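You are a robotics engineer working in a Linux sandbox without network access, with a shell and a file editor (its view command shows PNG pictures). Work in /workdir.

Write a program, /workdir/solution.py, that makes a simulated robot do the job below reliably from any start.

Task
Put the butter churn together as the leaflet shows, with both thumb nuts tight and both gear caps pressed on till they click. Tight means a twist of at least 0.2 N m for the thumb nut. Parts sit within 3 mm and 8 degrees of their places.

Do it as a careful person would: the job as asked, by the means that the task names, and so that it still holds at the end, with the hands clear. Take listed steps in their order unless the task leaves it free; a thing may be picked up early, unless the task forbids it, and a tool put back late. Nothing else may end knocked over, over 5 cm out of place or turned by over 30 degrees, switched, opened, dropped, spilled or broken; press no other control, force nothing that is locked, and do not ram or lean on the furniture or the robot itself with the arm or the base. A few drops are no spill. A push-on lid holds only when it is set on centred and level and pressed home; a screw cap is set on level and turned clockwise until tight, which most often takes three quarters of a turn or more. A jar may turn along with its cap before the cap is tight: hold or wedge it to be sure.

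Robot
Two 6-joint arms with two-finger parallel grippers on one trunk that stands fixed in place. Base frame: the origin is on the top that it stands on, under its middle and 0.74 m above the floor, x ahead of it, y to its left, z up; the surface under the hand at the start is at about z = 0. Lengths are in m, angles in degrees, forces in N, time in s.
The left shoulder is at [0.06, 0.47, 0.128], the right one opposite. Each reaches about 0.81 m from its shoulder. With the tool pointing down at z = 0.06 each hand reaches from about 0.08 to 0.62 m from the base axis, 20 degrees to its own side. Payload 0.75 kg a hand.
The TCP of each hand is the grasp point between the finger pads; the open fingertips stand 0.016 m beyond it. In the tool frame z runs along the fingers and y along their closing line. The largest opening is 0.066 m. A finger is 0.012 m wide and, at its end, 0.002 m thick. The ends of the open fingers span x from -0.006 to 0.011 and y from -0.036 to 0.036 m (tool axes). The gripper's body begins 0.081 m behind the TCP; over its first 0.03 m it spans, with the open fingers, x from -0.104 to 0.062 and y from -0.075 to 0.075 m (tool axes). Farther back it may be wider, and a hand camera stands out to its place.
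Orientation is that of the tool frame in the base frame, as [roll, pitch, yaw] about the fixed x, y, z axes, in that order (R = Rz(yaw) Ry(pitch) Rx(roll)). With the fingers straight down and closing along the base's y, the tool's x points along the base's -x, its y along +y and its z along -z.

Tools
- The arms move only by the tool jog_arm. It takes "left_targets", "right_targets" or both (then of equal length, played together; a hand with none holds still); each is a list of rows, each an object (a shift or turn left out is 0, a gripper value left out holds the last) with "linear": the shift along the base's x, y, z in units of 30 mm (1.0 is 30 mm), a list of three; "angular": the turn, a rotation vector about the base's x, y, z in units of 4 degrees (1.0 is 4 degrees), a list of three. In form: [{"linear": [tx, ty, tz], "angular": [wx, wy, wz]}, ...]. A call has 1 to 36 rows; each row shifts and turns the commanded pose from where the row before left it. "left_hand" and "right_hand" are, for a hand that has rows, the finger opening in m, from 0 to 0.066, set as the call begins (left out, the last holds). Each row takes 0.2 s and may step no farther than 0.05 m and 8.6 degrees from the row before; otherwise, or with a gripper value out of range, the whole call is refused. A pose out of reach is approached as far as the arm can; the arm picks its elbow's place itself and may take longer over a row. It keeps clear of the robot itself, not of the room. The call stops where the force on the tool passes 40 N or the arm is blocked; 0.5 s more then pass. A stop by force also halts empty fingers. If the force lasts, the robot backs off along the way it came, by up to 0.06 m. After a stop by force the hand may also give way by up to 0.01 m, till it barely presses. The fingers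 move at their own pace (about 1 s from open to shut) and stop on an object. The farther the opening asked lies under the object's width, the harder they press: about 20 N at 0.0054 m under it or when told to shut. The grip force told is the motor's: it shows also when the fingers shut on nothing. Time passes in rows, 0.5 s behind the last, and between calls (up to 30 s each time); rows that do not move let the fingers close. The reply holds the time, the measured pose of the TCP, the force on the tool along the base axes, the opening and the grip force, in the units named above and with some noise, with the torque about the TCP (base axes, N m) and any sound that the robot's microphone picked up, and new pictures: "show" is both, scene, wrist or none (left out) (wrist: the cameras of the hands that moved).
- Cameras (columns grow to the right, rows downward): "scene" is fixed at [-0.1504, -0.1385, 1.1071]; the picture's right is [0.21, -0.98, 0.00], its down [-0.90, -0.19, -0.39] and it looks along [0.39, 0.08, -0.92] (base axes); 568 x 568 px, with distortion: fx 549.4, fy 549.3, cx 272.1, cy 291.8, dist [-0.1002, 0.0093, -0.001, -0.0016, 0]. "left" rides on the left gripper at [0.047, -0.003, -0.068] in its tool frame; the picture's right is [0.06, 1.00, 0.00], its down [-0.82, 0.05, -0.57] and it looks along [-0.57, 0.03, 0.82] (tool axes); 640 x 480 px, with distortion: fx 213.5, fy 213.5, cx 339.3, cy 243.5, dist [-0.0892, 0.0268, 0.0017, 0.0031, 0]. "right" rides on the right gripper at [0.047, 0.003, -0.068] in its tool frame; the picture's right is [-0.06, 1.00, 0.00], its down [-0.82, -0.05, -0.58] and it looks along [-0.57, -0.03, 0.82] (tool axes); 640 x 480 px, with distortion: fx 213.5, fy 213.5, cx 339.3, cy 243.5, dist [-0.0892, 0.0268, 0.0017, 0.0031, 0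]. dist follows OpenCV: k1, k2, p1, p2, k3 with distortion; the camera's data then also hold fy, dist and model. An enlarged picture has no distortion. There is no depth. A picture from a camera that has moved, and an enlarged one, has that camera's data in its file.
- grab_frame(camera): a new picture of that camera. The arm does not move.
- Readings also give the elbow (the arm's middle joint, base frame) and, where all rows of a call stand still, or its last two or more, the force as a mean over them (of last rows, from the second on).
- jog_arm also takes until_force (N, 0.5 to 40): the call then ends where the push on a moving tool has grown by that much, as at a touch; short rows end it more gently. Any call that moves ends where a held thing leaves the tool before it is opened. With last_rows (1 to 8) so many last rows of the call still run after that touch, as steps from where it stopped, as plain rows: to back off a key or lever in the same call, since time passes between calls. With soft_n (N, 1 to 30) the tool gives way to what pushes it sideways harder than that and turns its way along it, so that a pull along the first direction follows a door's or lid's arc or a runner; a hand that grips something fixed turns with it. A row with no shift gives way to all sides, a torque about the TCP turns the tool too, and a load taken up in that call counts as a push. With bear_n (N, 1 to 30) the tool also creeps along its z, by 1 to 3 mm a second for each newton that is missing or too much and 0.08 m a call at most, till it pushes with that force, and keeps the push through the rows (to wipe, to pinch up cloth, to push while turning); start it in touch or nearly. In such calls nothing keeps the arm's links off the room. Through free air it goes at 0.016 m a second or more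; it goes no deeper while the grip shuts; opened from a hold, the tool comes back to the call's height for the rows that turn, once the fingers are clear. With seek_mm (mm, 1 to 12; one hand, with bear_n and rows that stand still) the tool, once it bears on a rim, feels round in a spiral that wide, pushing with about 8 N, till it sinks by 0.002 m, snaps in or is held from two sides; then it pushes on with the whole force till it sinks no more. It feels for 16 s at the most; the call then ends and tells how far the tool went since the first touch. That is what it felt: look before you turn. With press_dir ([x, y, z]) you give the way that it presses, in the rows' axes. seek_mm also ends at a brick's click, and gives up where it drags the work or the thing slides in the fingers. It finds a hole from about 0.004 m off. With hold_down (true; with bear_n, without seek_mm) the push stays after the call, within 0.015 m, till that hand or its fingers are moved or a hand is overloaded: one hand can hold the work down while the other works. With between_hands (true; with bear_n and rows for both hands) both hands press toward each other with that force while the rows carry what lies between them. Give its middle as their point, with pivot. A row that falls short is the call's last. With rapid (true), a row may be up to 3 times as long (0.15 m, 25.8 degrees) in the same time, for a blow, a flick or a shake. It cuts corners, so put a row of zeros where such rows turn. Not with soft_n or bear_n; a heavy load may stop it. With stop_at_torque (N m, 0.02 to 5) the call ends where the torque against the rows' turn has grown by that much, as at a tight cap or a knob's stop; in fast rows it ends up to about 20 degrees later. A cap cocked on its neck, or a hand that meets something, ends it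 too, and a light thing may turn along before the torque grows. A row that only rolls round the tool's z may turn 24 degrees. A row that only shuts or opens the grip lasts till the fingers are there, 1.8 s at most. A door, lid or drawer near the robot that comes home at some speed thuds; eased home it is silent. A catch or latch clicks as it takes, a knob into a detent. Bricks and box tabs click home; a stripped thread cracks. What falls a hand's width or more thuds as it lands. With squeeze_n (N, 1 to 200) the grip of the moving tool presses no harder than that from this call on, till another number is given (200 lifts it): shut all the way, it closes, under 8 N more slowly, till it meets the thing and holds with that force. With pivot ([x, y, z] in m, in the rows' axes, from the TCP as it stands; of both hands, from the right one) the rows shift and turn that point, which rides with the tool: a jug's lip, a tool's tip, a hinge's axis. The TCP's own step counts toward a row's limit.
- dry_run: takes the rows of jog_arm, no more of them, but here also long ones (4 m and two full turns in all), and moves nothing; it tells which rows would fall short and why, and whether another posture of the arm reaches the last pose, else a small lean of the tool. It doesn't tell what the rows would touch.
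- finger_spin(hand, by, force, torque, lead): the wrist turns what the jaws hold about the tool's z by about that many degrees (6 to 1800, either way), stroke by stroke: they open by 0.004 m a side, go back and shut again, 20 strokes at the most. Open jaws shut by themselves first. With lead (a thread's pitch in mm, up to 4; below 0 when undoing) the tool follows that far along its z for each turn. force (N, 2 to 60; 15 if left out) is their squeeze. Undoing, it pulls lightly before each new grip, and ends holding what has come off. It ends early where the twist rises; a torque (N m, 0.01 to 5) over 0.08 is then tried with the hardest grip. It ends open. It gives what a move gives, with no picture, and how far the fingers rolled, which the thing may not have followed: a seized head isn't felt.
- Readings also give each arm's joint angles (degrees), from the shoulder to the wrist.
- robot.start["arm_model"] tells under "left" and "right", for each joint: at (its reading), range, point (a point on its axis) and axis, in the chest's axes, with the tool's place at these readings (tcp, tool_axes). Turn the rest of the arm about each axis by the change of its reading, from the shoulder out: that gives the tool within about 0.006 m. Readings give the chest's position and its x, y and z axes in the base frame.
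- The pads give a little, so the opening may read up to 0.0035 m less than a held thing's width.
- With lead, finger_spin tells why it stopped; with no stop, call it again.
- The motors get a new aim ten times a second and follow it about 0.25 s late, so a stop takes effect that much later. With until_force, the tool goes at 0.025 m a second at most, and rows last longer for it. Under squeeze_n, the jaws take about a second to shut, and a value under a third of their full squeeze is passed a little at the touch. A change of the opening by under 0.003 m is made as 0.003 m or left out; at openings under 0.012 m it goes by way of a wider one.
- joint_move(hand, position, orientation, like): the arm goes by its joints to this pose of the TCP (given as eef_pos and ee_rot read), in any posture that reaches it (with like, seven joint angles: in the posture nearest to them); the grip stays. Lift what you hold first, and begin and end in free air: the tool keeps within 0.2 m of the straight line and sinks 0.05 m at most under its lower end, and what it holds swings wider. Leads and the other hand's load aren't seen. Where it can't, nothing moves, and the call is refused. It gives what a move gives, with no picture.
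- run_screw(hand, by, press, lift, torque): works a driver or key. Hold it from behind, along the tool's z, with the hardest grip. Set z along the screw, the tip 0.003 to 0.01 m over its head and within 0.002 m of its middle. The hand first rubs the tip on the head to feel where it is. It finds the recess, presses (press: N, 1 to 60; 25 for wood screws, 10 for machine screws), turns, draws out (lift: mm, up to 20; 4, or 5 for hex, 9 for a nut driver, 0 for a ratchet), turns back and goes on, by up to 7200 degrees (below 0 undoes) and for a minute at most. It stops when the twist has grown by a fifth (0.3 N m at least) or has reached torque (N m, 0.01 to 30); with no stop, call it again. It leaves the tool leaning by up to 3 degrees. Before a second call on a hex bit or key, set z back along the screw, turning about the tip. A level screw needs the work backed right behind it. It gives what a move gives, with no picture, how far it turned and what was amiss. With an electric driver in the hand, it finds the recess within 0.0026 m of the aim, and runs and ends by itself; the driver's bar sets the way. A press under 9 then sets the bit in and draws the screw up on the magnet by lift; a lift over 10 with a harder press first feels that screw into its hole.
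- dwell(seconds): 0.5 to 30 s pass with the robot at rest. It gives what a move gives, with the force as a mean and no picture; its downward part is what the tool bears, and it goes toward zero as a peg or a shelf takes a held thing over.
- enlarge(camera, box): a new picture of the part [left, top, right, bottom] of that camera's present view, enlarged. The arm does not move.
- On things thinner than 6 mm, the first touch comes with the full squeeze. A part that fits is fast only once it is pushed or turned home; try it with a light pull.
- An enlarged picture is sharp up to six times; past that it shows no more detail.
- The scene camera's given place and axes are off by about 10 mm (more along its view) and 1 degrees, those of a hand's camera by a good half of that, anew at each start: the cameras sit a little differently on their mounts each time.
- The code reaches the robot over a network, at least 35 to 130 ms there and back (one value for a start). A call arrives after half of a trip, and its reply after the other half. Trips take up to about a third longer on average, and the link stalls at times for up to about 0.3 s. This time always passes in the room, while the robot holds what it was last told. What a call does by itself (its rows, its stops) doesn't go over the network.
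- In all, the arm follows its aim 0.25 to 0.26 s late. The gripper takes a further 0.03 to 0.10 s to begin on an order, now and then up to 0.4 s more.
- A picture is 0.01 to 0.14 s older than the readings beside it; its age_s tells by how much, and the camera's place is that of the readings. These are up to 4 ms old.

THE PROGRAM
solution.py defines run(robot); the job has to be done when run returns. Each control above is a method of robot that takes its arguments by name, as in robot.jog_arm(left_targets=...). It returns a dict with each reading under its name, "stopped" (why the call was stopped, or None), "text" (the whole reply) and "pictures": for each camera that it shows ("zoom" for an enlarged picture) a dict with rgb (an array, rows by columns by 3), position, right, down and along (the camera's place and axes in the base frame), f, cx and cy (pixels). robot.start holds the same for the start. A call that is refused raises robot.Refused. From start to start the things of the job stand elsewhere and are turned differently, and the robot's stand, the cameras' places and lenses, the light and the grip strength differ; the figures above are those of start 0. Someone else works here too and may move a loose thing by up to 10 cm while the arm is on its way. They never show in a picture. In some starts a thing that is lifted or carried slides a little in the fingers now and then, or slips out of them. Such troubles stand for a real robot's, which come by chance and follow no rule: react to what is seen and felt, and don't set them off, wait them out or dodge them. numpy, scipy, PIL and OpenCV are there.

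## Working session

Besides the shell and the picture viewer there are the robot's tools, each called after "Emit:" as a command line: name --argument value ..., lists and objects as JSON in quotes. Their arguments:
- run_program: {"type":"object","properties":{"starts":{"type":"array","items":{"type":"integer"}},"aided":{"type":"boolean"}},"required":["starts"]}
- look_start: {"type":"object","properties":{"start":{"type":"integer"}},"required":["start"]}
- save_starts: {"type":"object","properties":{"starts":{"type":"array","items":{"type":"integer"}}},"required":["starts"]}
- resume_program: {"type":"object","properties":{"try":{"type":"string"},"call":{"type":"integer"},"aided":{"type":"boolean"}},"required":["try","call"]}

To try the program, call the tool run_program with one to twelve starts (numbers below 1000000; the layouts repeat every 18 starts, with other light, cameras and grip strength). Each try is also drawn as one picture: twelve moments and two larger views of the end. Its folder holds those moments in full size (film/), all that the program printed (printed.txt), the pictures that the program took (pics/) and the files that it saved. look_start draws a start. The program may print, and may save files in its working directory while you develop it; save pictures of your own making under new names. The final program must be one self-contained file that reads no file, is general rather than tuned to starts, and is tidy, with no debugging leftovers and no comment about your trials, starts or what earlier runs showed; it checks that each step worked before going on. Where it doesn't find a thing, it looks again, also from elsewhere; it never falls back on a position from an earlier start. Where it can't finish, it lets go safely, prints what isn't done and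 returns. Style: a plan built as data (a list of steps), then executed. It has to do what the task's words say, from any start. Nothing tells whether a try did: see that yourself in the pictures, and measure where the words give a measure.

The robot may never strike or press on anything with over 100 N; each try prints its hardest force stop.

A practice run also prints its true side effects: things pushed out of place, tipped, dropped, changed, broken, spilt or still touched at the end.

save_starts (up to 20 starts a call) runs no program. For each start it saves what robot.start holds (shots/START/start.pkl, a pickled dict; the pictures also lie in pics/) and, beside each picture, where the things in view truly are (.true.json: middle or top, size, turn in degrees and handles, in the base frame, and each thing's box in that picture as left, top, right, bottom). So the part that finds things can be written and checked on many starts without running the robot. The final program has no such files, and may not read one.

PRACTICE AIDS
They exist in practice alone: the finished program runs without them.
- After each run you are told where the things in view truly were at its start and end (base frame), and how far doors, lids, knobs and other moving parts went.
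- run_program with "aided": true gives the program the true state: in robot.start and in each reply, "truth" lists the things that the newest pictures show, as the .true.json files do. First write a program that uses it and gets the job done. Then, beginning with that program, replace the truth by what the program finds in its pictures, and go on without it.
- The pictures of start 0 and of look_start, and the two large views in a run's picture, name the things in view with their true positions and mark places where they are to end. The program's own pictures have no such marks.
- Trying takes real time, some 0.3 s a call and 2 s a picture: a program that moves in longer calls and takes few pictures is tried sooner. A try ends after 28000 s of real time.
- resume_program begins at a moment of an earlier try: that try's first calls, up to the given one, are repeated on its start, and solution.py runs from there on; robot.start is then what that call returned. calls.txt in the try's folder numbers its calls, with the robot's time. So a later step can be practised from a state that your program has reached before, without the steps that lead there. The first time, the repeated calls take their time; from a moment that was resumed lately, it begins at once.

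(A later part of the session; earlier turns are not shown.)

```bash
cd /workdir && cat src/50_calibrate.py src/60_scene.py src/70_measure.py
```

```text
# ---------------------------------------------------------------- calibration

class Map:
    """A grid over the table's top."""

    def __init__(self, low, high, pitch):
        self.low, self.pitch = np.array(low, float), pitch
        self.points = np.stack(np.meshgrid(*(np.arange(a, b, pitch) for a, b in zip(low, high)), indexing="ij"), -1)

    def sample(self, view, image, height):
        """The image laid out on the grid at that height, and where the view really shows it."""
        points = np.dstack([self.points, np.full(self.points.shape[:2], height)])
        pixels = view.project(points).astype(np.float32)
        ahead = unit(points - view.eye) @ view.frame[:3, 2] > 0.5
        free = cv2.remap(view.free, pixels, None, cv2.INTER_NEAREST) > 0
        return cv2.remap(image, pixels, None, cv2.INTER_LINEAR), ahead & free

    def stencil(self, shape, reach):
        """A function of x and y, sampled at this grid's pitch."""
        steps = np.arange(-(reach // self.pitch), reach // self.pitch + 1) * self.pitch
        return shape(np.stack(np.meshgrid(steps, steps, indexing="ij"), -1)).astype(np.float32)


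def locate_camera(arm):
    """Finds how the camera sits on the hand from its view of the fingers."""
    view = arm.picture(apply(arm.tool, (5, 0, 0)), 48)
    view.frame, view.screens = arm.told_mount, []
    edges = finger_edges(arm.opening)
    guesses = [np.eye(4)] + [place for _, place in slide(view, edges, np.eye(4), 12, keep=2)]
    best = max((fit([view], edges, guess, firmness(8, 8, 3, 3), (24, 14, 9, 6, 4, 3, 2)) for guess in guesses),
               key=lambda found: found.score)
    if best.score > arm.mount_score:
        arm.mount, arm.mount_score = inverse(best.place) @ arm.told_mount, best.score


def board_view(view):
    """The view with the boards in white on black; the red lid counts as hiding them."""
    image = view.image.blurred(1.0)
    red, green, blue = np.moveaxis(image, 2, 0)
    light = image.mean(2)
    mask = (light < 0.6 * np.percentile(light[view.free > 0], 75)) & (red > 1.12 * green) & (red > 1.2 * blue)
    mask = cv2.morphologyEx(mask.astype(np.uint8), cv2.MORPH_OPEN, np.ones((5, 5)))
    mask = cv2.morphologyEx(mask, cv2.MORPH_CLOSE, np.ones((9, 9)))
    result = copy(view)
    result.image = Image(np.dstack([200 * mask] * 3))
    result.free = view.free * cv2.erode((red < 2.5 * green + 15).astype(np.uint8), np.ones((13, 13)))
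    return result


def guess_boards(views):
    """The two boards' rough places: the dasher board is the one farther left."""
    table = Map((20, -760), (600, 600), 8)
    votes, looks = np.zeros((2, *table.points.shape[:2]), np.float32)
    for view in views:
        mask, seen = table.sample(view, view.image.rgb[..., 0], BOARD_HEIGHT)
        votes += seen * (mask / 100 - 1)
        looks += seen
    scores = {}
    for spin in range(-130, -49, 5):
        def square(points):
            reach = np.abs(points @ turn(Z, spin)[:2, :2]).max(-1)
            return (reach < 120) - 1.0 * ((reach > 140) & (reach < 165))
        scores[spin] = cv2.filter2D(votes / (looks + 0.5), -1, table.stencil(square, 240), borderType=cv2.BORDER_CONSTANT)
    spins, scores = list(scores), np.array(list(scores.values()))
    places = []
    for _ in BOARDS:
        spin, *cell = np.unravel_index(scores.argmax(), scores.shape)
        middle = table.points[tuple(cell)]
        places.append(shift(*middle) @ turn(Z, spins[spin]))
        scores[:, np.linalg.norm(table.points - middle, axis=2) < 250] = -np.inf
    return dict(zip(BOARDS, sorted(places, key=lambda place: -place[1, 3])))


def calibrate(arms, views):
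    """Finds the offsets of both arms' joints together with the boards' places, so that the
    boards' edges fit in all views. Gives those places and how well they fit."""
    masks = [board_view(view) for view in views]
    guesses = guess_boards(masks)
    spread = np.r_[[1.5, 0.7, 0.7, 3, 1.5, 3, 0.3, 0.3, 0.3, 0.15, 0.15, 0.15] * 2, [40, 40, 8] * 2]

    def arrange(values):
        for arm, own in zip(arms, values[:24].reshape(2, 12)):
            arm.offsets, arm.flange = own[:6], pose(own[6:9], rotation(np.radians(own[9:])))
        boards = [guess @ shift(x, y) @ turn(Z, spin) for guess, (x, y, spin) in zip(guesses.values(), values[24:].reshape(2, 3))]
        return boards, [view.arm.true(view.reading) @ view.arm.mount for view in views]

    values = np.zeros(len(spread))
    for reach in (40, 40, 28, 20, 14, 14, 10, 10, 8, 8, 8, 7, 7, 7, 7, 7, 7, 6, 6, 5, 5, 4, 4, 3, 3, 2.5, 2.5):
        nudged = [arrange(values + step) for step in 1e-3 * np.eye(len(values))]
        boards, cameras = arrange(values)
        matrix, pull, scores = np.diag(spread ** -2.0), -values / spread ** 2, []
        for (i, view), (j, shape) in product(enumerate(masks if reach > 7 else views), enumerate(BOARDS.values())):
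            view.frame = cameras[i]
            trace = Trace(view, shape, boards[j], limit=200)
            if len(trace.points) < 10:
                continue
            width = 0.4 * reach
            gaps, trust, best = trace.search(reach).pulls(boards[j], width)
            slopes = trace.jacobian(boards[j]) @ np.array(
                [difference(boards[j], cameras[i] @ inverse(c[i]) @ b[j]) * 1e3 for b, c in nudged]).T
            weighted = slopes.T * trace.weight * trace.contour * trust / (9 * width ** 2)
            matrix, pull = matrix + weighted @ slopes, pull + weighted @ gaps
            scores.extend(best[trace.contour])
        values += np.linalg.solve(matrix, pull)
    boards, _ = arrange(values)
    for view in views:
        view.arm.posed(view)
    return dict(zip(BOARDS, boards)), float(np.mean(scores))


# ---------------------------------------------------------------- the table and the ways over it

@dataclass(eq=False)
class Thing:
    """A part. While an arm holds it, `grip` is its pose in that arm's tool frame and `origin` where it
    lay. It is `seen_by` the arm that has measured it since it was last touched, and `fitted` once
    it has been seen on its seat."""

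    kind: Kind
    place: np.ndarray
    grip: np.ndarray = None
    origin: np.ndarray = None
    fitted: bool = False
    seen_by: Arm = None
    tries: int = 0

    @property
    def middle(self):
        return apply(self.place, self.kind.middle)

    @property
    def tilt(self):
        return angle_between(self.place[:3, 2], Z)


def placed(frame, balls):
    return np.c_[apply(frame, balls[:, :3]), balls[:, 3]]


BOARD_BALLS = {name: shape.balls() for name, shape in BOARDS.items()}
BOARD_BALLS["dasher board"] = np.vstack([BOARD_BALLS["dasher board"], HOLDER_SHAPE.balls()])
LEAFLET_BALLS = np.array([(0.454 * up + 6, y, 0.891 * up, 8) for up in range(0, 300, 14) for y in range(-210, 211, 15)])
ROBOT_BALLS = np.array([(0, 0, z, 60 if z < 60 else 35) for z in range(0, 500, 20)]
                       + [(60 + x, side * 470 + y, z, 10) for side in (1, -1) for radius, z in ((98, 10), (60, 45), (60, 70))
                          for x, y in polar(radius, np.arange(0, 360, 8))])


class Scene:
    """What is known of the table: the fixed things, the parts and the arms."""

    def __init__(self, robot):
        self.robot = robot
        self.arms = [Arm(robot, "left"), Arm(robot, "right")]
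        self.boards = {}
        self.clutter = np.zeros((0, 4))
        self.things = []
        self.seated = {}
        self.false_hints = []
        self.misses = []
        self.surveys = 0

    def fitted(self, kind=None):
        return [thing for thing in self.things if thing.fitted and kind in (None, thing.kind)]

    def loose(self, kind):
        return [thing for thing in self.things if thing.kind is kind and thing not in self.seated.values()]

    def doubt(self, kind, arm, tool):
        """A cost for a grip that is like those that have failed."""
        return 4 * sum((other, hand) == (kind, arm) and twist(tried, tool) < 28 for other, hand, tried in self.misses)

    def obstacles(self, *without):
        balls = [ROBOT_BALLS, self.clutter] + [placed(place, BOARD_BALLS[name]) for name, place in self.boards.items()]
        return np.vstack(balls + [placed(thing.place, thing.kind.balls) for thing in self.things
                                  if thing.grip is None and thing not in without])

    def ground(self, points):
        """The height of the table, board or plate under the points."""
        heights = np.zeros(np.shape(points)[:-1])
        slabs = [(place, BOARD_SIZES[name], BOARD_HEIGHT) for name, place in self.boards.items()]
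        for place, size, top in slabs + [(stand.place, PLATE_SIZE, PLATE_TOP) for stand in self.fitted(STAND)]:
            heights[np.all(np.abs(apply(inverse(place), points)[..., :2]) < np.array(size) / 2, -1)] = top
        return heights

    def rested(self, kind, place):
        """That place raised or lowered till the part touches the ground, if it is near the ground."""
        points = apply(place, kind.balls[:, :3])
        height = np.min(points[:, 2] - kind.balls[:, 3] * (kind is SHAFT) - self.ground(points))
        return shift(z=-height * (height < 12)) @ place

    def room(self, hulls, frame, obstacles):
        """How far those solids are from the nearest obstacle or from the ground."""
        corners = apply(frame, np.vstack([hull.corners for hull in hulls]))
        near = obstacles[np.all((obstacles[:, :3] > corners.min(0) - 70) & (obstacles[:, :3] < corners.max(0) + 70), 1)]
        local = apply(inverse(frame), near[:, :3])
        return min(np.min(corners[:, 2] - self.ground(corners)),
                   *(np.min(hull.distance(local) - near[:, 3], initial=40) for hull in hulls))

    def body_room(self, arm, tool, obstacles):
        upper, fore, _ = arm.linkage.frames(arm.angles(tool))
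        tall = obstacles[obstacles[:, 2] > 90]
        return min(self.room(GRIPPER_BODY, tool, obstacles), *(self.room([ARM_LINK], link, tall) for link in (upper, fore)))

    def travel_room(self, arm, tool, obstacles):
        rooms = [self.body_room(arm, tool, obstacles), self.room(fingers(round(max(arm.opening, arm.jaws))), tool, obstacles)]
        rooms += [self.room([arm.load.kind.hull], tool @ arm.load.grip, obstacles)] if arm.load else []
        return min(rooms)

    def route(self, arm, goal):
        """The lowest way to the goal that keeps clear of everything, as legs of joint angles."""
        obstacles = self.obstacles()
        ends = [arm.tool, goal]
        rooms = [self.travel_room(arm, end, obstacles) for end in ends]
        best, best_margin = None, -np.inf
        for height, inward in product((0, 80, 120, 160, 200, 240, 280, 310), (0, 90)):
            high = [arm.raised(end, height, inward) for end in ends]
            stops = [arm.angles(end) for end in (ends[0], *high, goal)]
            legs = [arm.sweep(first, last) for first, last in zip(stops, stops[1:]) if np.abs(last - first).max() > 0.01]
            margin = np.inf
            for angles in sum(legs, []):
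                tool = arm.linkage.tool(angles + arm.offsets)
                needed = min(25, *(room + 0.2 * gap(tool, end) - 2 for room, end in zip(rooms, ends)))
                margin = min(margin, (self.travel_room(arm, tool, obstacles) - needed) / max(needed, 8))
                if margin < min(best_margin, 0):
                    break
            if margin > best_margin:
                best, best_margin = legs, margin
            if margin >= 0:
                break
        if best_margin < -1:
            raise Setback(f"the {arm.name} arm has no free way")
        return best

    def travel(self, arm, goal, jaws=None):
        """Takes the arm to the goal, once the other arm is out of the way."""
        self.park(self.arms[arm is self.arms[0]])
        self.move(arm, goal, jaws)

    def move(self, arm, goal, jaws=None):
        if jaws is not None:
            arm.jaws = jaws
        for _ in range(3):
            arm.follow([arm.linkage.tool(angles) for leg in self.route(arm, goal) for angles in leg + leg[-1:]] or [arm.reading], jaws)
            if gap(arm.tool, goal) < 25 and twist(arm.tool, goal) < 8:
                return
        raise Setback(f"the {arm.name} arm did not get where it was going")

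    def park(self, arm):
        goal = upright((240, np.sign(arm.linkage.shoulder[1]) * 540, 260))
        if gap(arm.tool, goal) > 30:
            self.move(arm, goal, 66)


# ---------------------------------------------------------------- close looks

CLOSE, FAR = (16, 10, 7, 5, 3), (6, 4, 3, 2.5, 2)


def merit(found):
    return (found.score - 0.15) * found.count ** 0.4


def rough_fits(views, shape, guesses, prior, reach, screens, reaches):
    """Fits from the guesses and from their likeliest shifts by up to `reach` mm, each with its guess; the best first."""
    starts = [(guess, guess) for guess in guesses if len(guesses) < 20]
    shifted = [(score, guess, place) for guess in guesses if reach
               for score, place in slide(views[0], shape, guess, reach, screens, keep=2)]
    starts += [entry[1:] for entry in sorted(shifted, key=lambda entry: -entry[0])[:24]]
    found = [(fit(views, shape, place, prior, reaches, screens, guess), guess) for guess, place in starts or [(guesses[0],) * 2]]
    return sorted(found, key=lambda pair: -merit(pair[0]))


def best_fit(views, shape, guesses, prior, reach, screens=(), reaches=CLOSE):
    rough = rough_fits(views, shape, guesses, prior, reach, screens, reaches[:2])
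    fine = [fit(views, shape, found.place, prior, reaches[2:], screens, guess) for found, guess in rough[:5]]
    for found in fine:
        singles = [fit([view], shape, found.place, firmness(0.5, 0.5, 0.3, 0.3), reaches[2:], screens) for view in views]
        found.score = sum(single.score * single.count for single in singles) / (sum(single.count for single in singles) + 1e-9)
    return max(fine, key=merit)


def triangulate(views, kind, place, reach, screens):
    """Moves the part to where the views' lines of sight to it meet. Gives that place, and the views
    each moved by the little that its line misses it."""
    middle, lines = apply(place, kind.middle), []
    for view in views:
        found, _ = rough_fits([view], kind.shape, [place], firmness(5, 5, 2, 2), reach, screens, CLOSE[1:4])[0]
        point = apply(found.place, kind.middle)
        ray = unit(point - view.eye)
        lines.append((np.eye(3) - np.outer(ray, ray), point - middle))
    way = np.linalg.solve(sum(across for across, _ in lines) + 0.003 * np.eye(3), sum(across @ point for across, point in lines))
    return pose(way) @ place, [view.shifted(limited(across @ (way - point), 1.3)) for view, (across, point) in zip(views, lines)]


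def spun(kind, place):
    """The place, and those near it that a fit could not tell from it by itself."""
    return [place @ turn(Z, spin) for spin in ((0, -kind.ripple / 3, kind.ripple / 3) if 0 < kind.ripple < 45 else (0,))]


def insight(view, shape, place, point, radius):
    """How much the shape's edges near that point tell of its position, as an information matrix.
    It counts for little unless the picture holds all that is near."""
    trace = Trace(view, shape, place, limit=400)
    if not len(trace.points):
        return 1e-3 * np.eye(3)
    near = np.exp(-np.sum((apply(place, trace.points) - point) ** 2, 1) / radius ** 2)
    whole = view.shows(point + radius * np.vstack([np.eye(3), -np.eye(3)])).mean() ** 6
    slopes = trace.jacobian(place)[:, :3]
    return whole * (slopes.T * trace.weight * near) @ slopes + 1e-3 * np.eye(3)


def stereo(scene, arm, base, shape, place, points, radius):
    """Takes pictures of the shape round each of the points, from those two poses near `base` that
    tell most. The last ones taken come first."""
    obstacles, options = scene.obstacles(), []
    for offset in [(0, 0), *polar(22, np.arange(4) * 90), *polar(45, np.arange(8) * 45 + 22), *polar(75, np.arange(8) * 45)]:
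        tools = (shift(*offset, up) @ base for up in (0, 20, 45, 80))
        tool = next((t for t in tools if arm.slack(t) > 2 and scene.travel_room(arm, t, obstacles) > 17), None)
        if tool is not None:
            options.append((tool, np.array([insight(arm.foreseen(tool), shape, place, point, 0.7 * radius) for point in points])))
    pairs = sorted(combinations(options, 2), key=lambda two: np.einsum("kii->", np.linalg.inv(two[0][1] + two[1][1])))
    pair = next((two for two in pairs[:40] if all(arm.reaches(tool) for tool, _ in two)), None)
    if pair is None:
        raise Setback("there is no place to look from")
    views = []
    for tool, _ in sorted(pair, key=lambda option: -gap(option[0], base)):
        scene.travel(arm, tool)
        views += [arm.picture(point, radius) for point in points]
    return views[::-1]


def spins(kind):
    """Turns about the part's axis, so many that a fit from one of them finds the true one."""
    span = kind.period or kind.ripple
    return [turn(Z, spin) for spin in np.arange(0, span, np.clip(kind.ripple / 3, span / 32, 15))] if span else [np.eye(4)]


def tumbles(kind):
    """Turns to all the directions that the part's axis may have."""
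    count = int(np.clip(0.12 * kind.size ** 2, 70, 400)) if kind.tumble > 45 else 170
    heights = 1 - 2 * (np.arange(count) + 0.5) / count
    directions = np.c_[polar(np.sqrt(1 - heights ** 2), 137.508 * np.arange(count)), heights]
    rolls = spins(kind)[:{GEAR: 3, NUT: 1, SHAFT: 1}.get(kind)]
    return [swing(Z, direction) @ roll for direction in directions if angle_between(direction, Z) < kind.tumble + 3 for roll in rolls]


def mistakable(kind):
    """Moves that leave much of the part's outline as it was."""
    if kind is SHAFT:
        return [shift(z=along) @ kind.turned(turn(X, flip)) for along in range(-24, 25, 6) for flip in (0, 180)]
    return spins(kind) + [kind.turned(turn(X, 180))] * (kind.tumble == 180)


def find_pose(views, kind, guesses, reach, screens):
    """Finds how a part of that kind lies: in each view alone, and then in all of them."""
    leads = [found.place for view in views
             for found, _ in rough_fits([view], kind.shape, guesses, firmness(10, 10, 12, 8), reach, screens, CLOSE[:3])[:2]]
    found = None
    for _ in range(2):
        options = [triangulate(views, kind, place, reach, screens) for place in leads]
        options = [(fit(seen, kind.shape, place, firmness(4, 4, 8, 8), CLOSE, screens), seen) for place, seen in options]
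        found, seen = max(options + [(found, seen)] if found else options, key=lambda option: merit(option[0]))
        others = [found.place @ move for move in mistakable(kind)]
        leads = [best_fit(seen, kind.shape, others, firmness(4, 4, 5, 5), 3, screens).place]
    return found if kind is not GEAR else keyed(seen, found, screens)


def keyed(views, gear, screens=()):
    """The gear's fit, turned by whole teeth so that its square hole fits too."""
    scores = {spin: fit(views, GEAR_HOLE, gear.place @ turn(Z, spin), firmness(0.1, 0.1, 0.1, 0.5), (4, 3), screens).score
              for spin in (0, -GEAR.ripple, GEAR.ripple)}
    gear.place = gear.place @ turn(Z, max(scores, key=lambda spin: scores[spin] + 0.06 * (spin == 0)))
    gear.hole = scores
    return gear


def measure_loose(scene, arm, thing, base):
    """Finds how a loose part lies, and makes sure that it is the right part."""
    views = stereo(scene, arm, base, thing.kind.shape, thing.place, [thing.middle], 1.15 * thing.kind.size + 16)
    thing.place, thing.seen_by = recognise(scene, views, thing), arm


def recognise(scene, views, thing):
    kind = thing.kind
    screens = [(other.kind.shape, other.place) for other in scene.fitted() if gap(other.place, thing.place) < 200]

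    def search(other, middle, turns, reach=18):
        guesses = [scene.rested(other, pose(middle) @ axes @ pose(-other.middle)) for axes in turns]
        return find_pose(views, other, guesses, reach, screens)

    known = pose(axes=thing.place)
    leaning = [turn(np.r_[polar(1, 45 * i), 0], tip) @ known for i in range(8) for tip in (7, 14) if kind.size > 30]
    found = search(kind, thing.middle, spun(kind, known) + spins(kind) + leaning)
    if found.score < 0.5 or kind.size < 20 and angle_between(found.place[:3, 2], Z) > 4:
        found = max(found, search(kind, thing.middle, tumbles(kind)), key=merit)
    middle = apply(found.place, kind.middle)
    rivals = [search(other, middle, [pose(axes=found.place) @ spin for spin in spins(other)[:3]], 4)
              for other in LOOKALIKES if kind in LOOKALIKES and other is not kind]
    twins = [other for other in scene.fitted(kind) if np.linalg.norm(other.middle - middle) < 12]
    if found.score < 0.42 or found.count < 70 or twins or any(rival.score > found.score + 0.05 for rival in rivals):
        scene.false_hints.append((kind, thing.middle))
        raise Lost(f"the {kind.name} is not where it was seen")
    return kind.alike(found.place, np.eye(4))


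def measure_load(arm):
    """Finds how the part sits in the fingers; False if it cannot be made out."""
    thing, kind = arm.load, arm.load.kind
    if arm.opening < min(kind.width, kind.height) - 5:
        arm.unload()
        raise Lost(f"the {kind.name} is not in the fingers")
    view = arm.picture(apply(arm.tool @ thing.grip, kind.middle), 1.3 * kind.size + 4)
    view.screens = [screen for screen in view.screens if screen[0] is not kind.shape]
    found = best_fit([view], kind.shape, spun(kind, view.tool @ thing.grip), firmness(2, 2, 4, 5), 6)
    if found.score < 0.5:
        pivots = [pose(PAD) @ turn(Y, tip) @ pose(-PAD) for tip in (-32, -20, -10, 10, 20, 32)]
        found = max(found, best_fit([view], kind.shape, [view.tool @ pivot @ thing.grip for pivot in pivots],
                                    firmness(4, 4, 6, 6), 10), key=merit)
    if kind is GEAR:
        found = keyed([view], found)
    if found.score > 0.36:
        thing.grip = inverse(view.tool) @ kind.alike(found.place, view.tool @ thing.grip)
    thing.place = view.tool @ thing.grip
    return found.score > 0.36


def churn_shape(scene):
    """All that is put together so far, in the stand's frame."""
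    stand, *parts = scene.fitted()
    shape = STAND.shape
    for part in parts:
        within = inverse(stand.place) @ part.place
        shape = shape.joined(part.kind.shape, pose(within[:3, 3]) @ turn(Z, heading(within)))
    return shape


def measure_churn(scene, views, spin, reach, screens=()):
    """Finds the place of the stand with all that is on it; `spin` is how well its turn is known."""
    shape, place = churn_shape(scene), scene.fitted(STAND)[0].place
    level = pose(place[:3, 3]) @ turn(Z, heading(place))
    found = best_fit(views, shape, [level], firmness(reach / 2, 1.5, 0.05, spin), reach, screens)
    if found.score < 0.36:
        wider = best_fit(views, shape, [level @ turn(Z, angle) for angle in range(-20, 21, 4)], firmness(10, 1.5, 0.05, 3), 30, screens)
        found = wider if wider.score > max(0.36, found.score + 0.05) else found
    if found.score < 0.29:
        raise Lost("the stand is not where it was")
    move_churn(scene, found.place)


def move_churn(scene, place):
    correction = place @ inverse(scene.fitted(STAND)[0].place)
    for thing in {*scene.fitted(), *scene.seated.values()}:
        thing.place = correction @ thing.place


def measure_fitted(scene, views, thing, guesses, prior, reach):
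    screens = [(other.kind.shape, other.place) for other in scene.fitted() if other is not thing]
    return best_fit(views, thing.kind.shape, guesses, prior, reach, screens)
```

```bash
cd /workdir && cat src/72_search.py src/75_ways.py
```

```text
# ---------------------------------------------------------------- searching the table

LOOKOUTS = ((280, 620, 15), (300, 470, 0), (170, 330, 0), (330, 290, 45), (350, 100, -10), (200, 90, -50), (250, 260, -80))
LEFT_LIMIT = 535
HUES = {"red": (1.09, 0.05, 0.3), "green": (-0.85, -0.43, 0.3), "blue": (-0.46, 0.75, 0.25),
        "brass": (0.02, -0.5, 0.18), "white": (-0.14, 0.28, 0.1), "table": (0.03, 0.02, 0.13), "drab": (0.03, 0.02, 0.35)}


def look_around(scene):
    """A round of pictures from both hands; each round is taken from somewhat other places."""
    dx, dy = polar(25 * (scene.surveys > 0), 137.5 * scene.surveys)
    swivel = 15 * ((scene.surveys + 1) % 3 - 1)
    scene.surveys += 1
    views = []
    for arm in scene.arms:
        scene.park(arm)
    for arm, side in zip(scene.arms, (1, -1)):
        for x, y, azimuth in LOOKOUTS:
            if arm.mount_score < 0.8:
                locate_camera(arm)
            scene.travel(arm, upright((x + dx, min(side * y + dy, LEFT_LIMIT), 255), side * azimuth + swivel), 66)
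            views.append(arm.survey_picture())
    return views


def tones(scene, views):
    """For each view an image of redness, blueness and brightness, as compared with the table's."""
    sides = [place[1, 3] for place in scene.boards.values()]
    table = Map((100, min(sides) - 150), (460, max(sides) + 150), 8)
    bare = scene.ground(np.dstack([table.points, table.points[..., :1]])) == 0
    mixer = np.float32([[1, 0, 1 / 3], [-1, -1, 1 / 3], [0, 1, 1 / 3]])
    images = [np.log(view.image.blurred(0.6) + 8) @ mixer for view in views]
    samples = {arm: [] for arm in scene.arms}
    for view, image in zip(views, images):
        flat, seen = table.sample(view, image, 0)
        samples[view.arm].append(flat[seen & bare])
    medians = {arm: np.median(np.vstack(found), 0) for arm, found in samples.items()}
    return [image - medians[view.arm] for view, image in zip(views, images)]


def on_feet(scene, points, margin):
    feet = [(arm.linkage.shoulder, 100) for arm in scene.arms] + [(0 * Z, 60)]
    return np.any([np.linalg.norm(points[..., :2] - foot[:2], axis=-1) < radius + margin for foot, radius in feet], 0)


class Chart(Map):
    """What a round of pictures shows at one height, seen from above: how much each spot has each
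    hue and, as "wood", how much it stands out from its ground."""

    def __init__(self, scene, views, images, low, high, height):
        super().__init__(low, high, 2)
        self.height = height
        self.ground = scene.ground(np.dstack([self.points, self.points[..., :1]])).astype(np.float32)
        plain = cv2.morphologyEx(self.ground, cv2.MORPH_GRADIENT, np.ones((9, 9))) == 0
        self.cues, total = dict.fromkeys([*HUES, "wood"], 0), 0.02
        for view, image in zip(views, images):
            flat, seen = self.sample(view, image, height)
            redness, blueness, light = np.moveaxis(flat, 2, 0)
            weight = seen / (1 + np.sum((self.points - view.eye[:2]) ** 2, 2, dtype=np.float32) / (view.eye[2] - height) ** 2) ** 3
            total += weight
            for hue, (red, blue, spread) in HUES.items():
                self.cues[hue] += weight * np.exp(-((redness - red) ** 2 + (blueness - blue) ** 2) / (2 * spread ** 2))
            board = self.ground == BOARD_HEIGHT
            for region in (seen & board, seen & ~board):
                light = light - region * (np.median(light[region]) if region.any() else 0)
            level = cv2.medianBlur(np.clip(128 + 100 * light * seen, 0, 255).astype(np.uint8), 35) / 100 - 1.28
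            self.cues["wood"] += weight * np.where(plain, np.clip(np.abs(light - level) / 0.22 - 0.25, 0, 1), 0.15)
        self.cues = {name: np.float32(cue / total) for name, cue in self.cues.items()}
        self.cues["foreign"], dyed = (np.float32(1 - 0.02 / total - self.cues[hue]) for hue in ("table", "drab"))
        self.cues["brass"] += 0.4 * self.cues["white"]
        busy = ((dyed > 0.5) | (self.cues["wood"] > 0.5) & (self.ground == 0)) & ~on_feet(scene, self.points, 15)
        self.cloth = np.uint8(busy)
        for operation, size in ((cv2.MORPH_CLOSE, 13), (cv2.MORPH_OPEN, 21)):
            self.cloth = cv2.morphologyEx(self.cloth, operation, cv2.getStructuringElement(cv2.MORPH_ELLIPSE, (size, size)))

    def match(self, cue, shape, reach):
        """How much more of the cue lies where the shape is 1 than where it is -1, for each spot."""
        stencil = self.stencil(shape, reach)
        stencil = np.where(stencil > 0, 1 / np.sum(stencil > 0), stencil / np.sum(stencil < 0))
        return cv2.filter2D(self.cues[cue], -1, stencil, borderType=cv2.BORDER_CONSTANT)

    def hints(self, kind):
        """Score, middle and turn of the spots that look like a part of that kind."""
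        turns = {PADDLE: spins(kind), SHAFT: [turn(Z, spin) @ turn(Y, 90) for spin in range(0, 180, 9)]}.get(kind, [np.eye(4)])

        def outline(axes):
            def shape(points):
                local = apply(inverse(axes), np.c_[points.reshape(-1, 2), np.full(points[..., 0].size, -100)]) + kind.middle
                inside = kind.shape.hides(local, 1e6 * axes[2, :3]).reshape(points.shape[:2])
                away = cv2.distanceTransform(np.uint8(~inside), cv2.DIST_L2, 3) * self.pitch
                return inside - 1.0 * ((away > 5) & (away < 16))
            return shape

        scores = np.array([self.match(kind.hue, outline(axes), int(kind.size) + 16) for axes in turns])
        best = scores.max(0)
        cells = np.argwhere((best == cv2.dilate(best, np.ones((13, 13)))) & (best > 0.1))
        heights = self.ground + (5 if kind is SHAFT else kind.height / 2) if self.height < 20 else 0 * best + self.height
        return [(best[i, j], np.r_[self.points[i, j], heights[i, j]], turns[scores[:, i, j].argmax()]) for i, j in cells]


def nearest_views(views, point, count=3):
    seeing = [view for view in views if view.shows(np.array([point]))[0]] or views
    return sorted(seeing, key=lambda view: np.linalg.norm(view.eye - point))[:count]


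def find_stand(scene, views):
    """The stand is looked for where it was or, at first, between the boards."""
    if scene.fitted():
        guesses = [scene.fitted(STAND)[0].place @ turn(Z, spin) for spin in range(-30, 31, 6)]
    else:
        middle = np.mean([place[:3, 3] for place in scene.boards.values()], 0)
        guesses = [pose(middle) @ turn(Z, spin) for spin in range(-132, -45, 6)]
        scene.things.insert(0, Thing(STAND, guesses[0], fitted=True))
    near, shape, starts = nearest_views(views, guesses[0][:3, 3], 6), churn_shape(scene), []
    for view in near:
        slid = sorted((hit for guess in guesses for hit in slide(view, shape, guess, 130)), key=lambda hit: -hit[0])
        starts += [shift(*view.on_level(view.project(apply(place, 20 * Z)), 20)[:2]) @ pose(axes=place) for _, place in slid[:3]]
    found = best_fit(near[:5], shape, starts + [guesses[len(guesses) // 2]], firmness(15, 1, 0.1, 5), 0, reaches=(10, 6, 4, 3, 2))
    if found.score < 0.25:
        raise Lost("the stand is not to be seen")
    move_churn(scene, found.place)


def find_leaflet(chart):
    """The place of the middle of the leaflet's foot."""
    def foot(spin):
        def shape(points):
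            ahead, aside = np.moveaxis(points @ turn(Z, spin)[:2, :2], -1, 0)
            behind, within = (ahead > 4) & (ahead < 40), np.abs(aside) < 205
            return (behind & within) - 1.0 * (within & (ahead < -4) & (ahead > -40) | behind & (np.abs(np.abs(aside) - 270) < 50))
        return shape

    turns = range(-15, 16, 3)
    scores = np.array([chart.match("foreign", foot(spin), 330) for spin in turns]) * (chart.points[..., 0] > 400)
    spin, *cell = np.unravel_index(scores.argmax(), scores.shape)
    return shift(*chart.points[tuple(cell)] - [4, 0]) @ turn(Z, turns[spin])


def out_of_bounds(scene, leaflet, points):
    """Which points lie on the robot's feet or behind the leaflet's foot."""
    ahead, aside, _ = apply(inverse(leaflet), points).T
    return (ahead > 0) & (np.abs(aside) < 260) | on_feet(scene, points, 5)


def find_clutter(scene, chart, leaflet):
    """Balls for the leaflet and for other large things that have no part in the job."""
    heights = np.minimum(3 * chart.pitch * cv2.distanceTransform(chart.cloth, cv2.DIST_L2, 3), 55)[::5, ::5]
    points = np.dstack([chart.points[::5, ::5], heights - 5])[heights > 0]
    keep = ~out_of_bounds(scene, leaflet, points)
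    for thing in scene.things:
        keep &= np.linalg.norm((points - thing.middle)[:, :2], axis=1) > thing.kind.size + 25
    return np.vstack([placed(leaflet, LEAFLET_BALLS), np.c_[points[keep], np.full(keep.sum(), 5)]])


def find_parts(scene, views, charts, leaflet, wanted):
    """Puts a thing into the scene for each of the kinds, at its likeliest spot."""
    stand = scene.fitted(STAND)[0]
    cloth = cv2.blur(np.float32(charts[0].cloth), (35, 35))

    def credit(kind, score, middle):
        taken = [other for other in scene.things if (kind.hue in (other.kind.hue, "wood") or {kind, other.kind} <= {*LOOKALIKES, WHEEL})
                 and np.linalg.norm(other.middle - middle) < (8 if other.fitted and middle[2] > 20 else other.kind.radius + 8)]
        bearing = kind is BUSHING and middle[2] < 110 and np.linalg.norm((middle - stand.middle)[:2]) < 62
        if taken or bearing or out_of_bounds(scene, leaflet, middle):
            return 0
        cell = tuple(np.clip((middle[:2] - charts[0].low) / charts[0].pitch, 0, np.array(cloth.shape) - 1).astype(int))
        amid_cloth = cloth[cell] ** 2 * (kind not in (LID, WHEEL) and middle[2] < 25)
        doubts = sum(other is kind and np.linalg.norm(point - middle) < 15 for other, point in scene.false_hints)
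        return score * 0.3 ** (doubts + 3 * amid_cloth + (middle[2] > 25) / 3)

    def sightings(kind):
        hints = [hint for chart in (charts if kind.hue != "wood" else charts[:1]) for hint in chart.hints(kind)]
        if kind is SHAFT:
            hints.append((1, apply(scene.boards["dasher board"], (*HOLDER, HOLDER_FLOOR)) + kind.middle, np.eye(4)))
        rated = sorted(((credit(kind, *hint[:2]), *hint[1:]) for hint in hints), key=lambda hint: -hint[0])
        for rating, middle, axes in [hint for hint in rated[:7] if hint[0] > 0.05 * rated[0][0]]:
            turns = [axes, axes @ turn(Y, 180)] if axes[2, 2] < 0.5 else [axes] if kind is PADDLE else spins(kind)
            guesses = [pose(middle) @ axes @ pose(-kind.middle) for axes in turns]
            found = best_fit(nearest_views(views, middle), kind.shape, guesses, firmness(5, 3, 3, 6), 8, reaches=FAR)
            yield np.log(found.score * rating + 1e-6), Thing(kind, found.place)

    def worth(choice):
        things = [thing for _, thing in choice if thing]
        clashes = sum(np.linalg.norm(a.middle - b.middle) < a.kind.radius + 4 for a, b in combinations(things, 2))
        return sum(value for value, _ in choice) - 100 * clashes

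    for group in ((LID,), (WHEEL,), (CAP,), (SPACER,), LOOKALIKES, (SHAFT,), (PADDLE,)):
        seen = {kind: [*sightings(kind), (-20, None)] for kind in group if kind in wanted}
        choice = max(product(*(seen[kind] for kind in wanted if kind in group)), key=worth)
        scene.things += [thing for _, thing in choice if thing]


def study(scene, views, wanted):
    find_stand(scene, views)
    scene.things = [thing for thing in scene.things if thing.fitted or thing in scene.seated.values()]
    images = tones(scene, views)
    middle = scene.fitted(STAND)[0].middle[:2]
    charts = [Chart(scene, views, images, (10, -830), (640, 830), 15)]
    if scene.surveys > 1:
        charts += [Chart(scene, views, images, middle - 130, middle + 130, height) for height in (32, 60, 85, 110, 135, 155)]
    leaflet = find_leaflet(charts[0])
    find_parts(scene, views, charts, leaflet, wanted)
    scene.clutter = find_clutter(scene, charts[0], leaflet)
    return charts, leaflet


def survey(scene, wanted):
    """Looks over the whole table for the boards, the stand, the leaflet and the wanted kinds of parts."""
    views = look_around(scene)
    boards, score = calibrate(scene.arms, views)
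    if score < 0.3:
        raise Lost("the boards are not to be seen")
    scene.boards = boards
    study(scene, views, wanted)


# ---------------------------------------------------------------- choosing arm and grip

LEANS = (0, 10, -10, 20, -20, 30, -30, 40, -40, 50, -50, 70, -70, 90, -90, 110, -110, 135, -135)


@dataclass
class Way:
    """How a part is to be carried: `grip` is its pose in the tool frame, `end` where it is let go.
    That is its seat if the way is `direct`, or else a spot where it can be taken anew."""

    cost: float = np.inf
    arm: Arm = None
    grip: np.ndarray = None
    jaws: float = 0.0
    end: np.ndarray = None
    direct: bool = False


def slant(tool):
    return angle_between(tool[:3, 2], -Z)


def laid(kind, spot, axes):
    """The part with those axes, resting on that spot."""
    x, y, _ = apply(axes, kind.middle)
    return pose(spot) @ shift(-x, -y, -apply(axes, kind.hull.corners)[:, 2].min()) @ axes


class Planner:
    """Weighs the ways to take a part and to put it somewhere."""

    def __init__(self, scene, thing):
        self.scene, self.thing, self.kind = scene, thing, thing.kind
        self.obstacles = scene.obstacles(thing)
        self.known = {}

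    def strain(self, arm, tool, rise, jaws):
        """What it costs to come down to that pose from `rise` mm above: little where the arm is far
        from its limits and from all obstacles."""
        key = (arm.name, rise, jaws, *np.round(tool[:3] * [20, 20, 20, 1]).ravel())
            tools = tool, shift(z=rise) @ tool
            slack = min(map(arm.slack, tools))
            body = slack > 2 and min(self.scene.body_room(arm, end, self.obstacles) for end in tools)
            tips = body > 7 and self.scene.room(fingers(round(jaws)), tool, self.obstacles)
            twist = np.abs(arm.angles(tool)[[3, 5]]) @ [1 / 60, 1 / 120]
            self.known[key] = 20 / slack + 30 / body + 3 / tips + twist + (slant(tool) / 20) ** 2 if tips > 0.8 else np.inf

    def best_pose(self, tools, rise, jaws):
        """The arm that gets to one of those poses most easily, and that pose."""
        options = [(self.strain(arm, tool, rise, jaws) + gap(arm.tool, tool) / 150, arm, tool)
                   for arm, tool in product(self.scene.arms, tools)]
        for cost, arm, tool in sorted(options, key=lambda option: option[0])[:20]:
            if cost < np.inf and arm.reaches(tool):
                return arm, tool
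        raise Setback(f"no hand gets to the {self.kind.name}")

    def best_end(self, arm, grip, ends):
        """The cheapest of the ends, which come as cost, place and height of the approach."""
        back = inverse(grip)
        return min(((cost + self.strain(arm, end @ back, rise, self.kind.width + 8), end) for cost, end, rise in ends),
                   key=lambda pair: pair[0], default=(np.inf, None))

    def holds(self, start):
        """The tool poses that pinch the part in that place, each with the cost of its lean against
        the part's axis. The fingertips are kept off the ground."""
        kind = self.kind
        tips = np.vstack(finger_points(FINGER_EDGE[1:4], kind.width))
        for lean, azimuth in product(LEANS, kind.azimuths):
            point = kind.grip + 3 * np.sin(np.radians(abs(lean))) * (abs(lean) < 60) * Z
            point[2] = point[2] if abs(lean) <= 90 else kind.height - point[2]
            tool = start @ upright(point, azimuth, lean) @ pose(-PAD)
            if slant(tool) < 56:
                corners = apply(tool, tips)
                lift = max(0, 1.2 - np.min(corners[:, 2] - self.scene.ground(corners)))
                if lift < apply(start, point)[2] - corners[:, 2].min() - 2.3:
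                    yield (lean / 20) ** 2 + 2 * (lean < 0), shift(z=lift) @ tool

    def best_way(self, start, ends_for, limit=np.inf):
        """The cheapest way from that place to one of the ends that a grip allows."""
        scene, kind, best = self.scene, self.kind, Way(limit)
        own = placed(start, kind.balls)
        for (cost, tool), arm in product(sorted(self.holds(start), key=lambda hold: hold[0] + (slant(hold[1]) / 20) ** 2), scene.arms):
            if start is self.thing.place:
                cost += 2 * (self.thing.seen_by not in (arm, None)) + scene.doubt(kind, arm, tool)
            if cost + (slant(tool) / 20) ** 2 + 3 > best.cost:
                continue
            strain, jaws = min((self.strain(arm, tool, 40, kind.width + play) + 30 / play, kind.width + play) for play in (16, 9))
            if cost + strain + 2 < best.cost and all(scene.room(fingers(round(jaws)), shift(z=up) @ tool, own) > 0.8 for up in (0, 6, 14)):
                grip = inverse(tool) @ start
                last, end = self.best_end(arm, grip, ends_for(grip))
                if cost + strain + last < best.cost and all(map(arm.reaches, (tool, shift(z=40) @ tool, end @ inverse(grip)))):
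                    best = Way(cost + strain + last, arm, grip, jaws, end)
        return best

    def spots(self, seat):
        """Bare places on the table or a board, those best for a change of grip first."""
        scene, radius = self.scene, max(self.kind.radius, self.kind.height / 2)
        sides = [place[1, 3] for place in scene.boards.values()]
        points = Map((120, min(sides) - 60), (420, max(sides) + 60), 15).points.reshape(-1, 2)
        points = np.c_[points, scene.ground(np.c_[points, 0 * points[:, 0]])]
        tall = np.clip(self.obstacles[:, 2] - 30, 0, 100) * 0.4
        free = np.array([np.min(np.linalg.norm(self.obstacles[:, :2] - p[:2], axis=1) - self.obstacles[:, 3] - tall) for p in points])

        def effort(*places):
            return np.min([np.max(np.broadcast_arrays(*(np.linalg.norm((p - arm.linkage.shoulder)[..., :2], axis=-1) + extra
                                                        for p, extra in places), 520), 0) for arm in scene.arms], 0)

        rating = (effort((self.thing.middle, 0), (points, 0)) + 2 * effort((points, 0), (seat[:3, 3], 30))
                  - np.minimum(free - radius, 45) + 0.05 * np.linalg.norm(points - self.thing.middle, axis=1))
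        rating[(free < radius + 14) | (points[:, 2] > BOARD_HEIGHT)] = np.inf
        while np.isfinite(rating.min()):
            spot = points[rating.argmin()]
            rating[np.linalg.norm(points - spot, axis=1) < 40] = np.inf
            yield spot

    def rest(self, spot, seat):
        """How the part best waits on that spot: turned as on its seat or, the shaft, lying with its top toward the robot."""
        return laid(self.kind, spot, turn(Y, -90) if self.kind is SHAFT else turn(Z, heading(seat)))

    def ends_on(self, spot, seat, grip):
        """Ways to set the part down there: at its best rest or, where the grip forbids that, as nearly so as can be."""
        back, rest = inverse(grip), self.rest(spot, seat)
        for tip in (0, 20, 40, 65, 90)[::-1 if self.kind is SHAFT else 1]:
            tipped = min((turn(back[:3, 1], sign * tip) for sign in (1, -1)), key=lambda axes: slant(axes @ back))
            if slant(tipped @ back) < 56:
                for spin in range(0, 360, 15):
                    end = laid(self.kind, spot, turn(Z, spin) @ tipped)
                    askew = angle_between(end[:3, 2], rest[:3, 2]) / 12, abs(wrapped(spin - heading(seat))) / 30
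                    yield askew[0] ** 2 + askew[1] ** 2 * (self.kind.period == 360) + 5 * end[0, 2] * (tip > 45), end, 30
                if slant(tipped @ back) < 40:
                    break

    def plan(self, seat):
        """The best way to the seat, or to a spot from which the rest is easier."""
        start, place = self.thing.place, seat.place(self.scene)
        best = self.best_way(start, lambda grip: seat.ends(place))
        best.direct, total = True, best.cost - 8
        for spot in islice(self.spots(place), 4 * (best.cost > 18)):
            onward = self.best_way(self.rest(spot, place), lambda grip: seat.ends(place), total - 5)
            first = onward.arm and self.best_way(start, lambda grip: self.ends_on(spot, place, grip), total - onward.cost)
            if first and first.arm:
                best, total = first, first.cost + onward.cost
        return best
```

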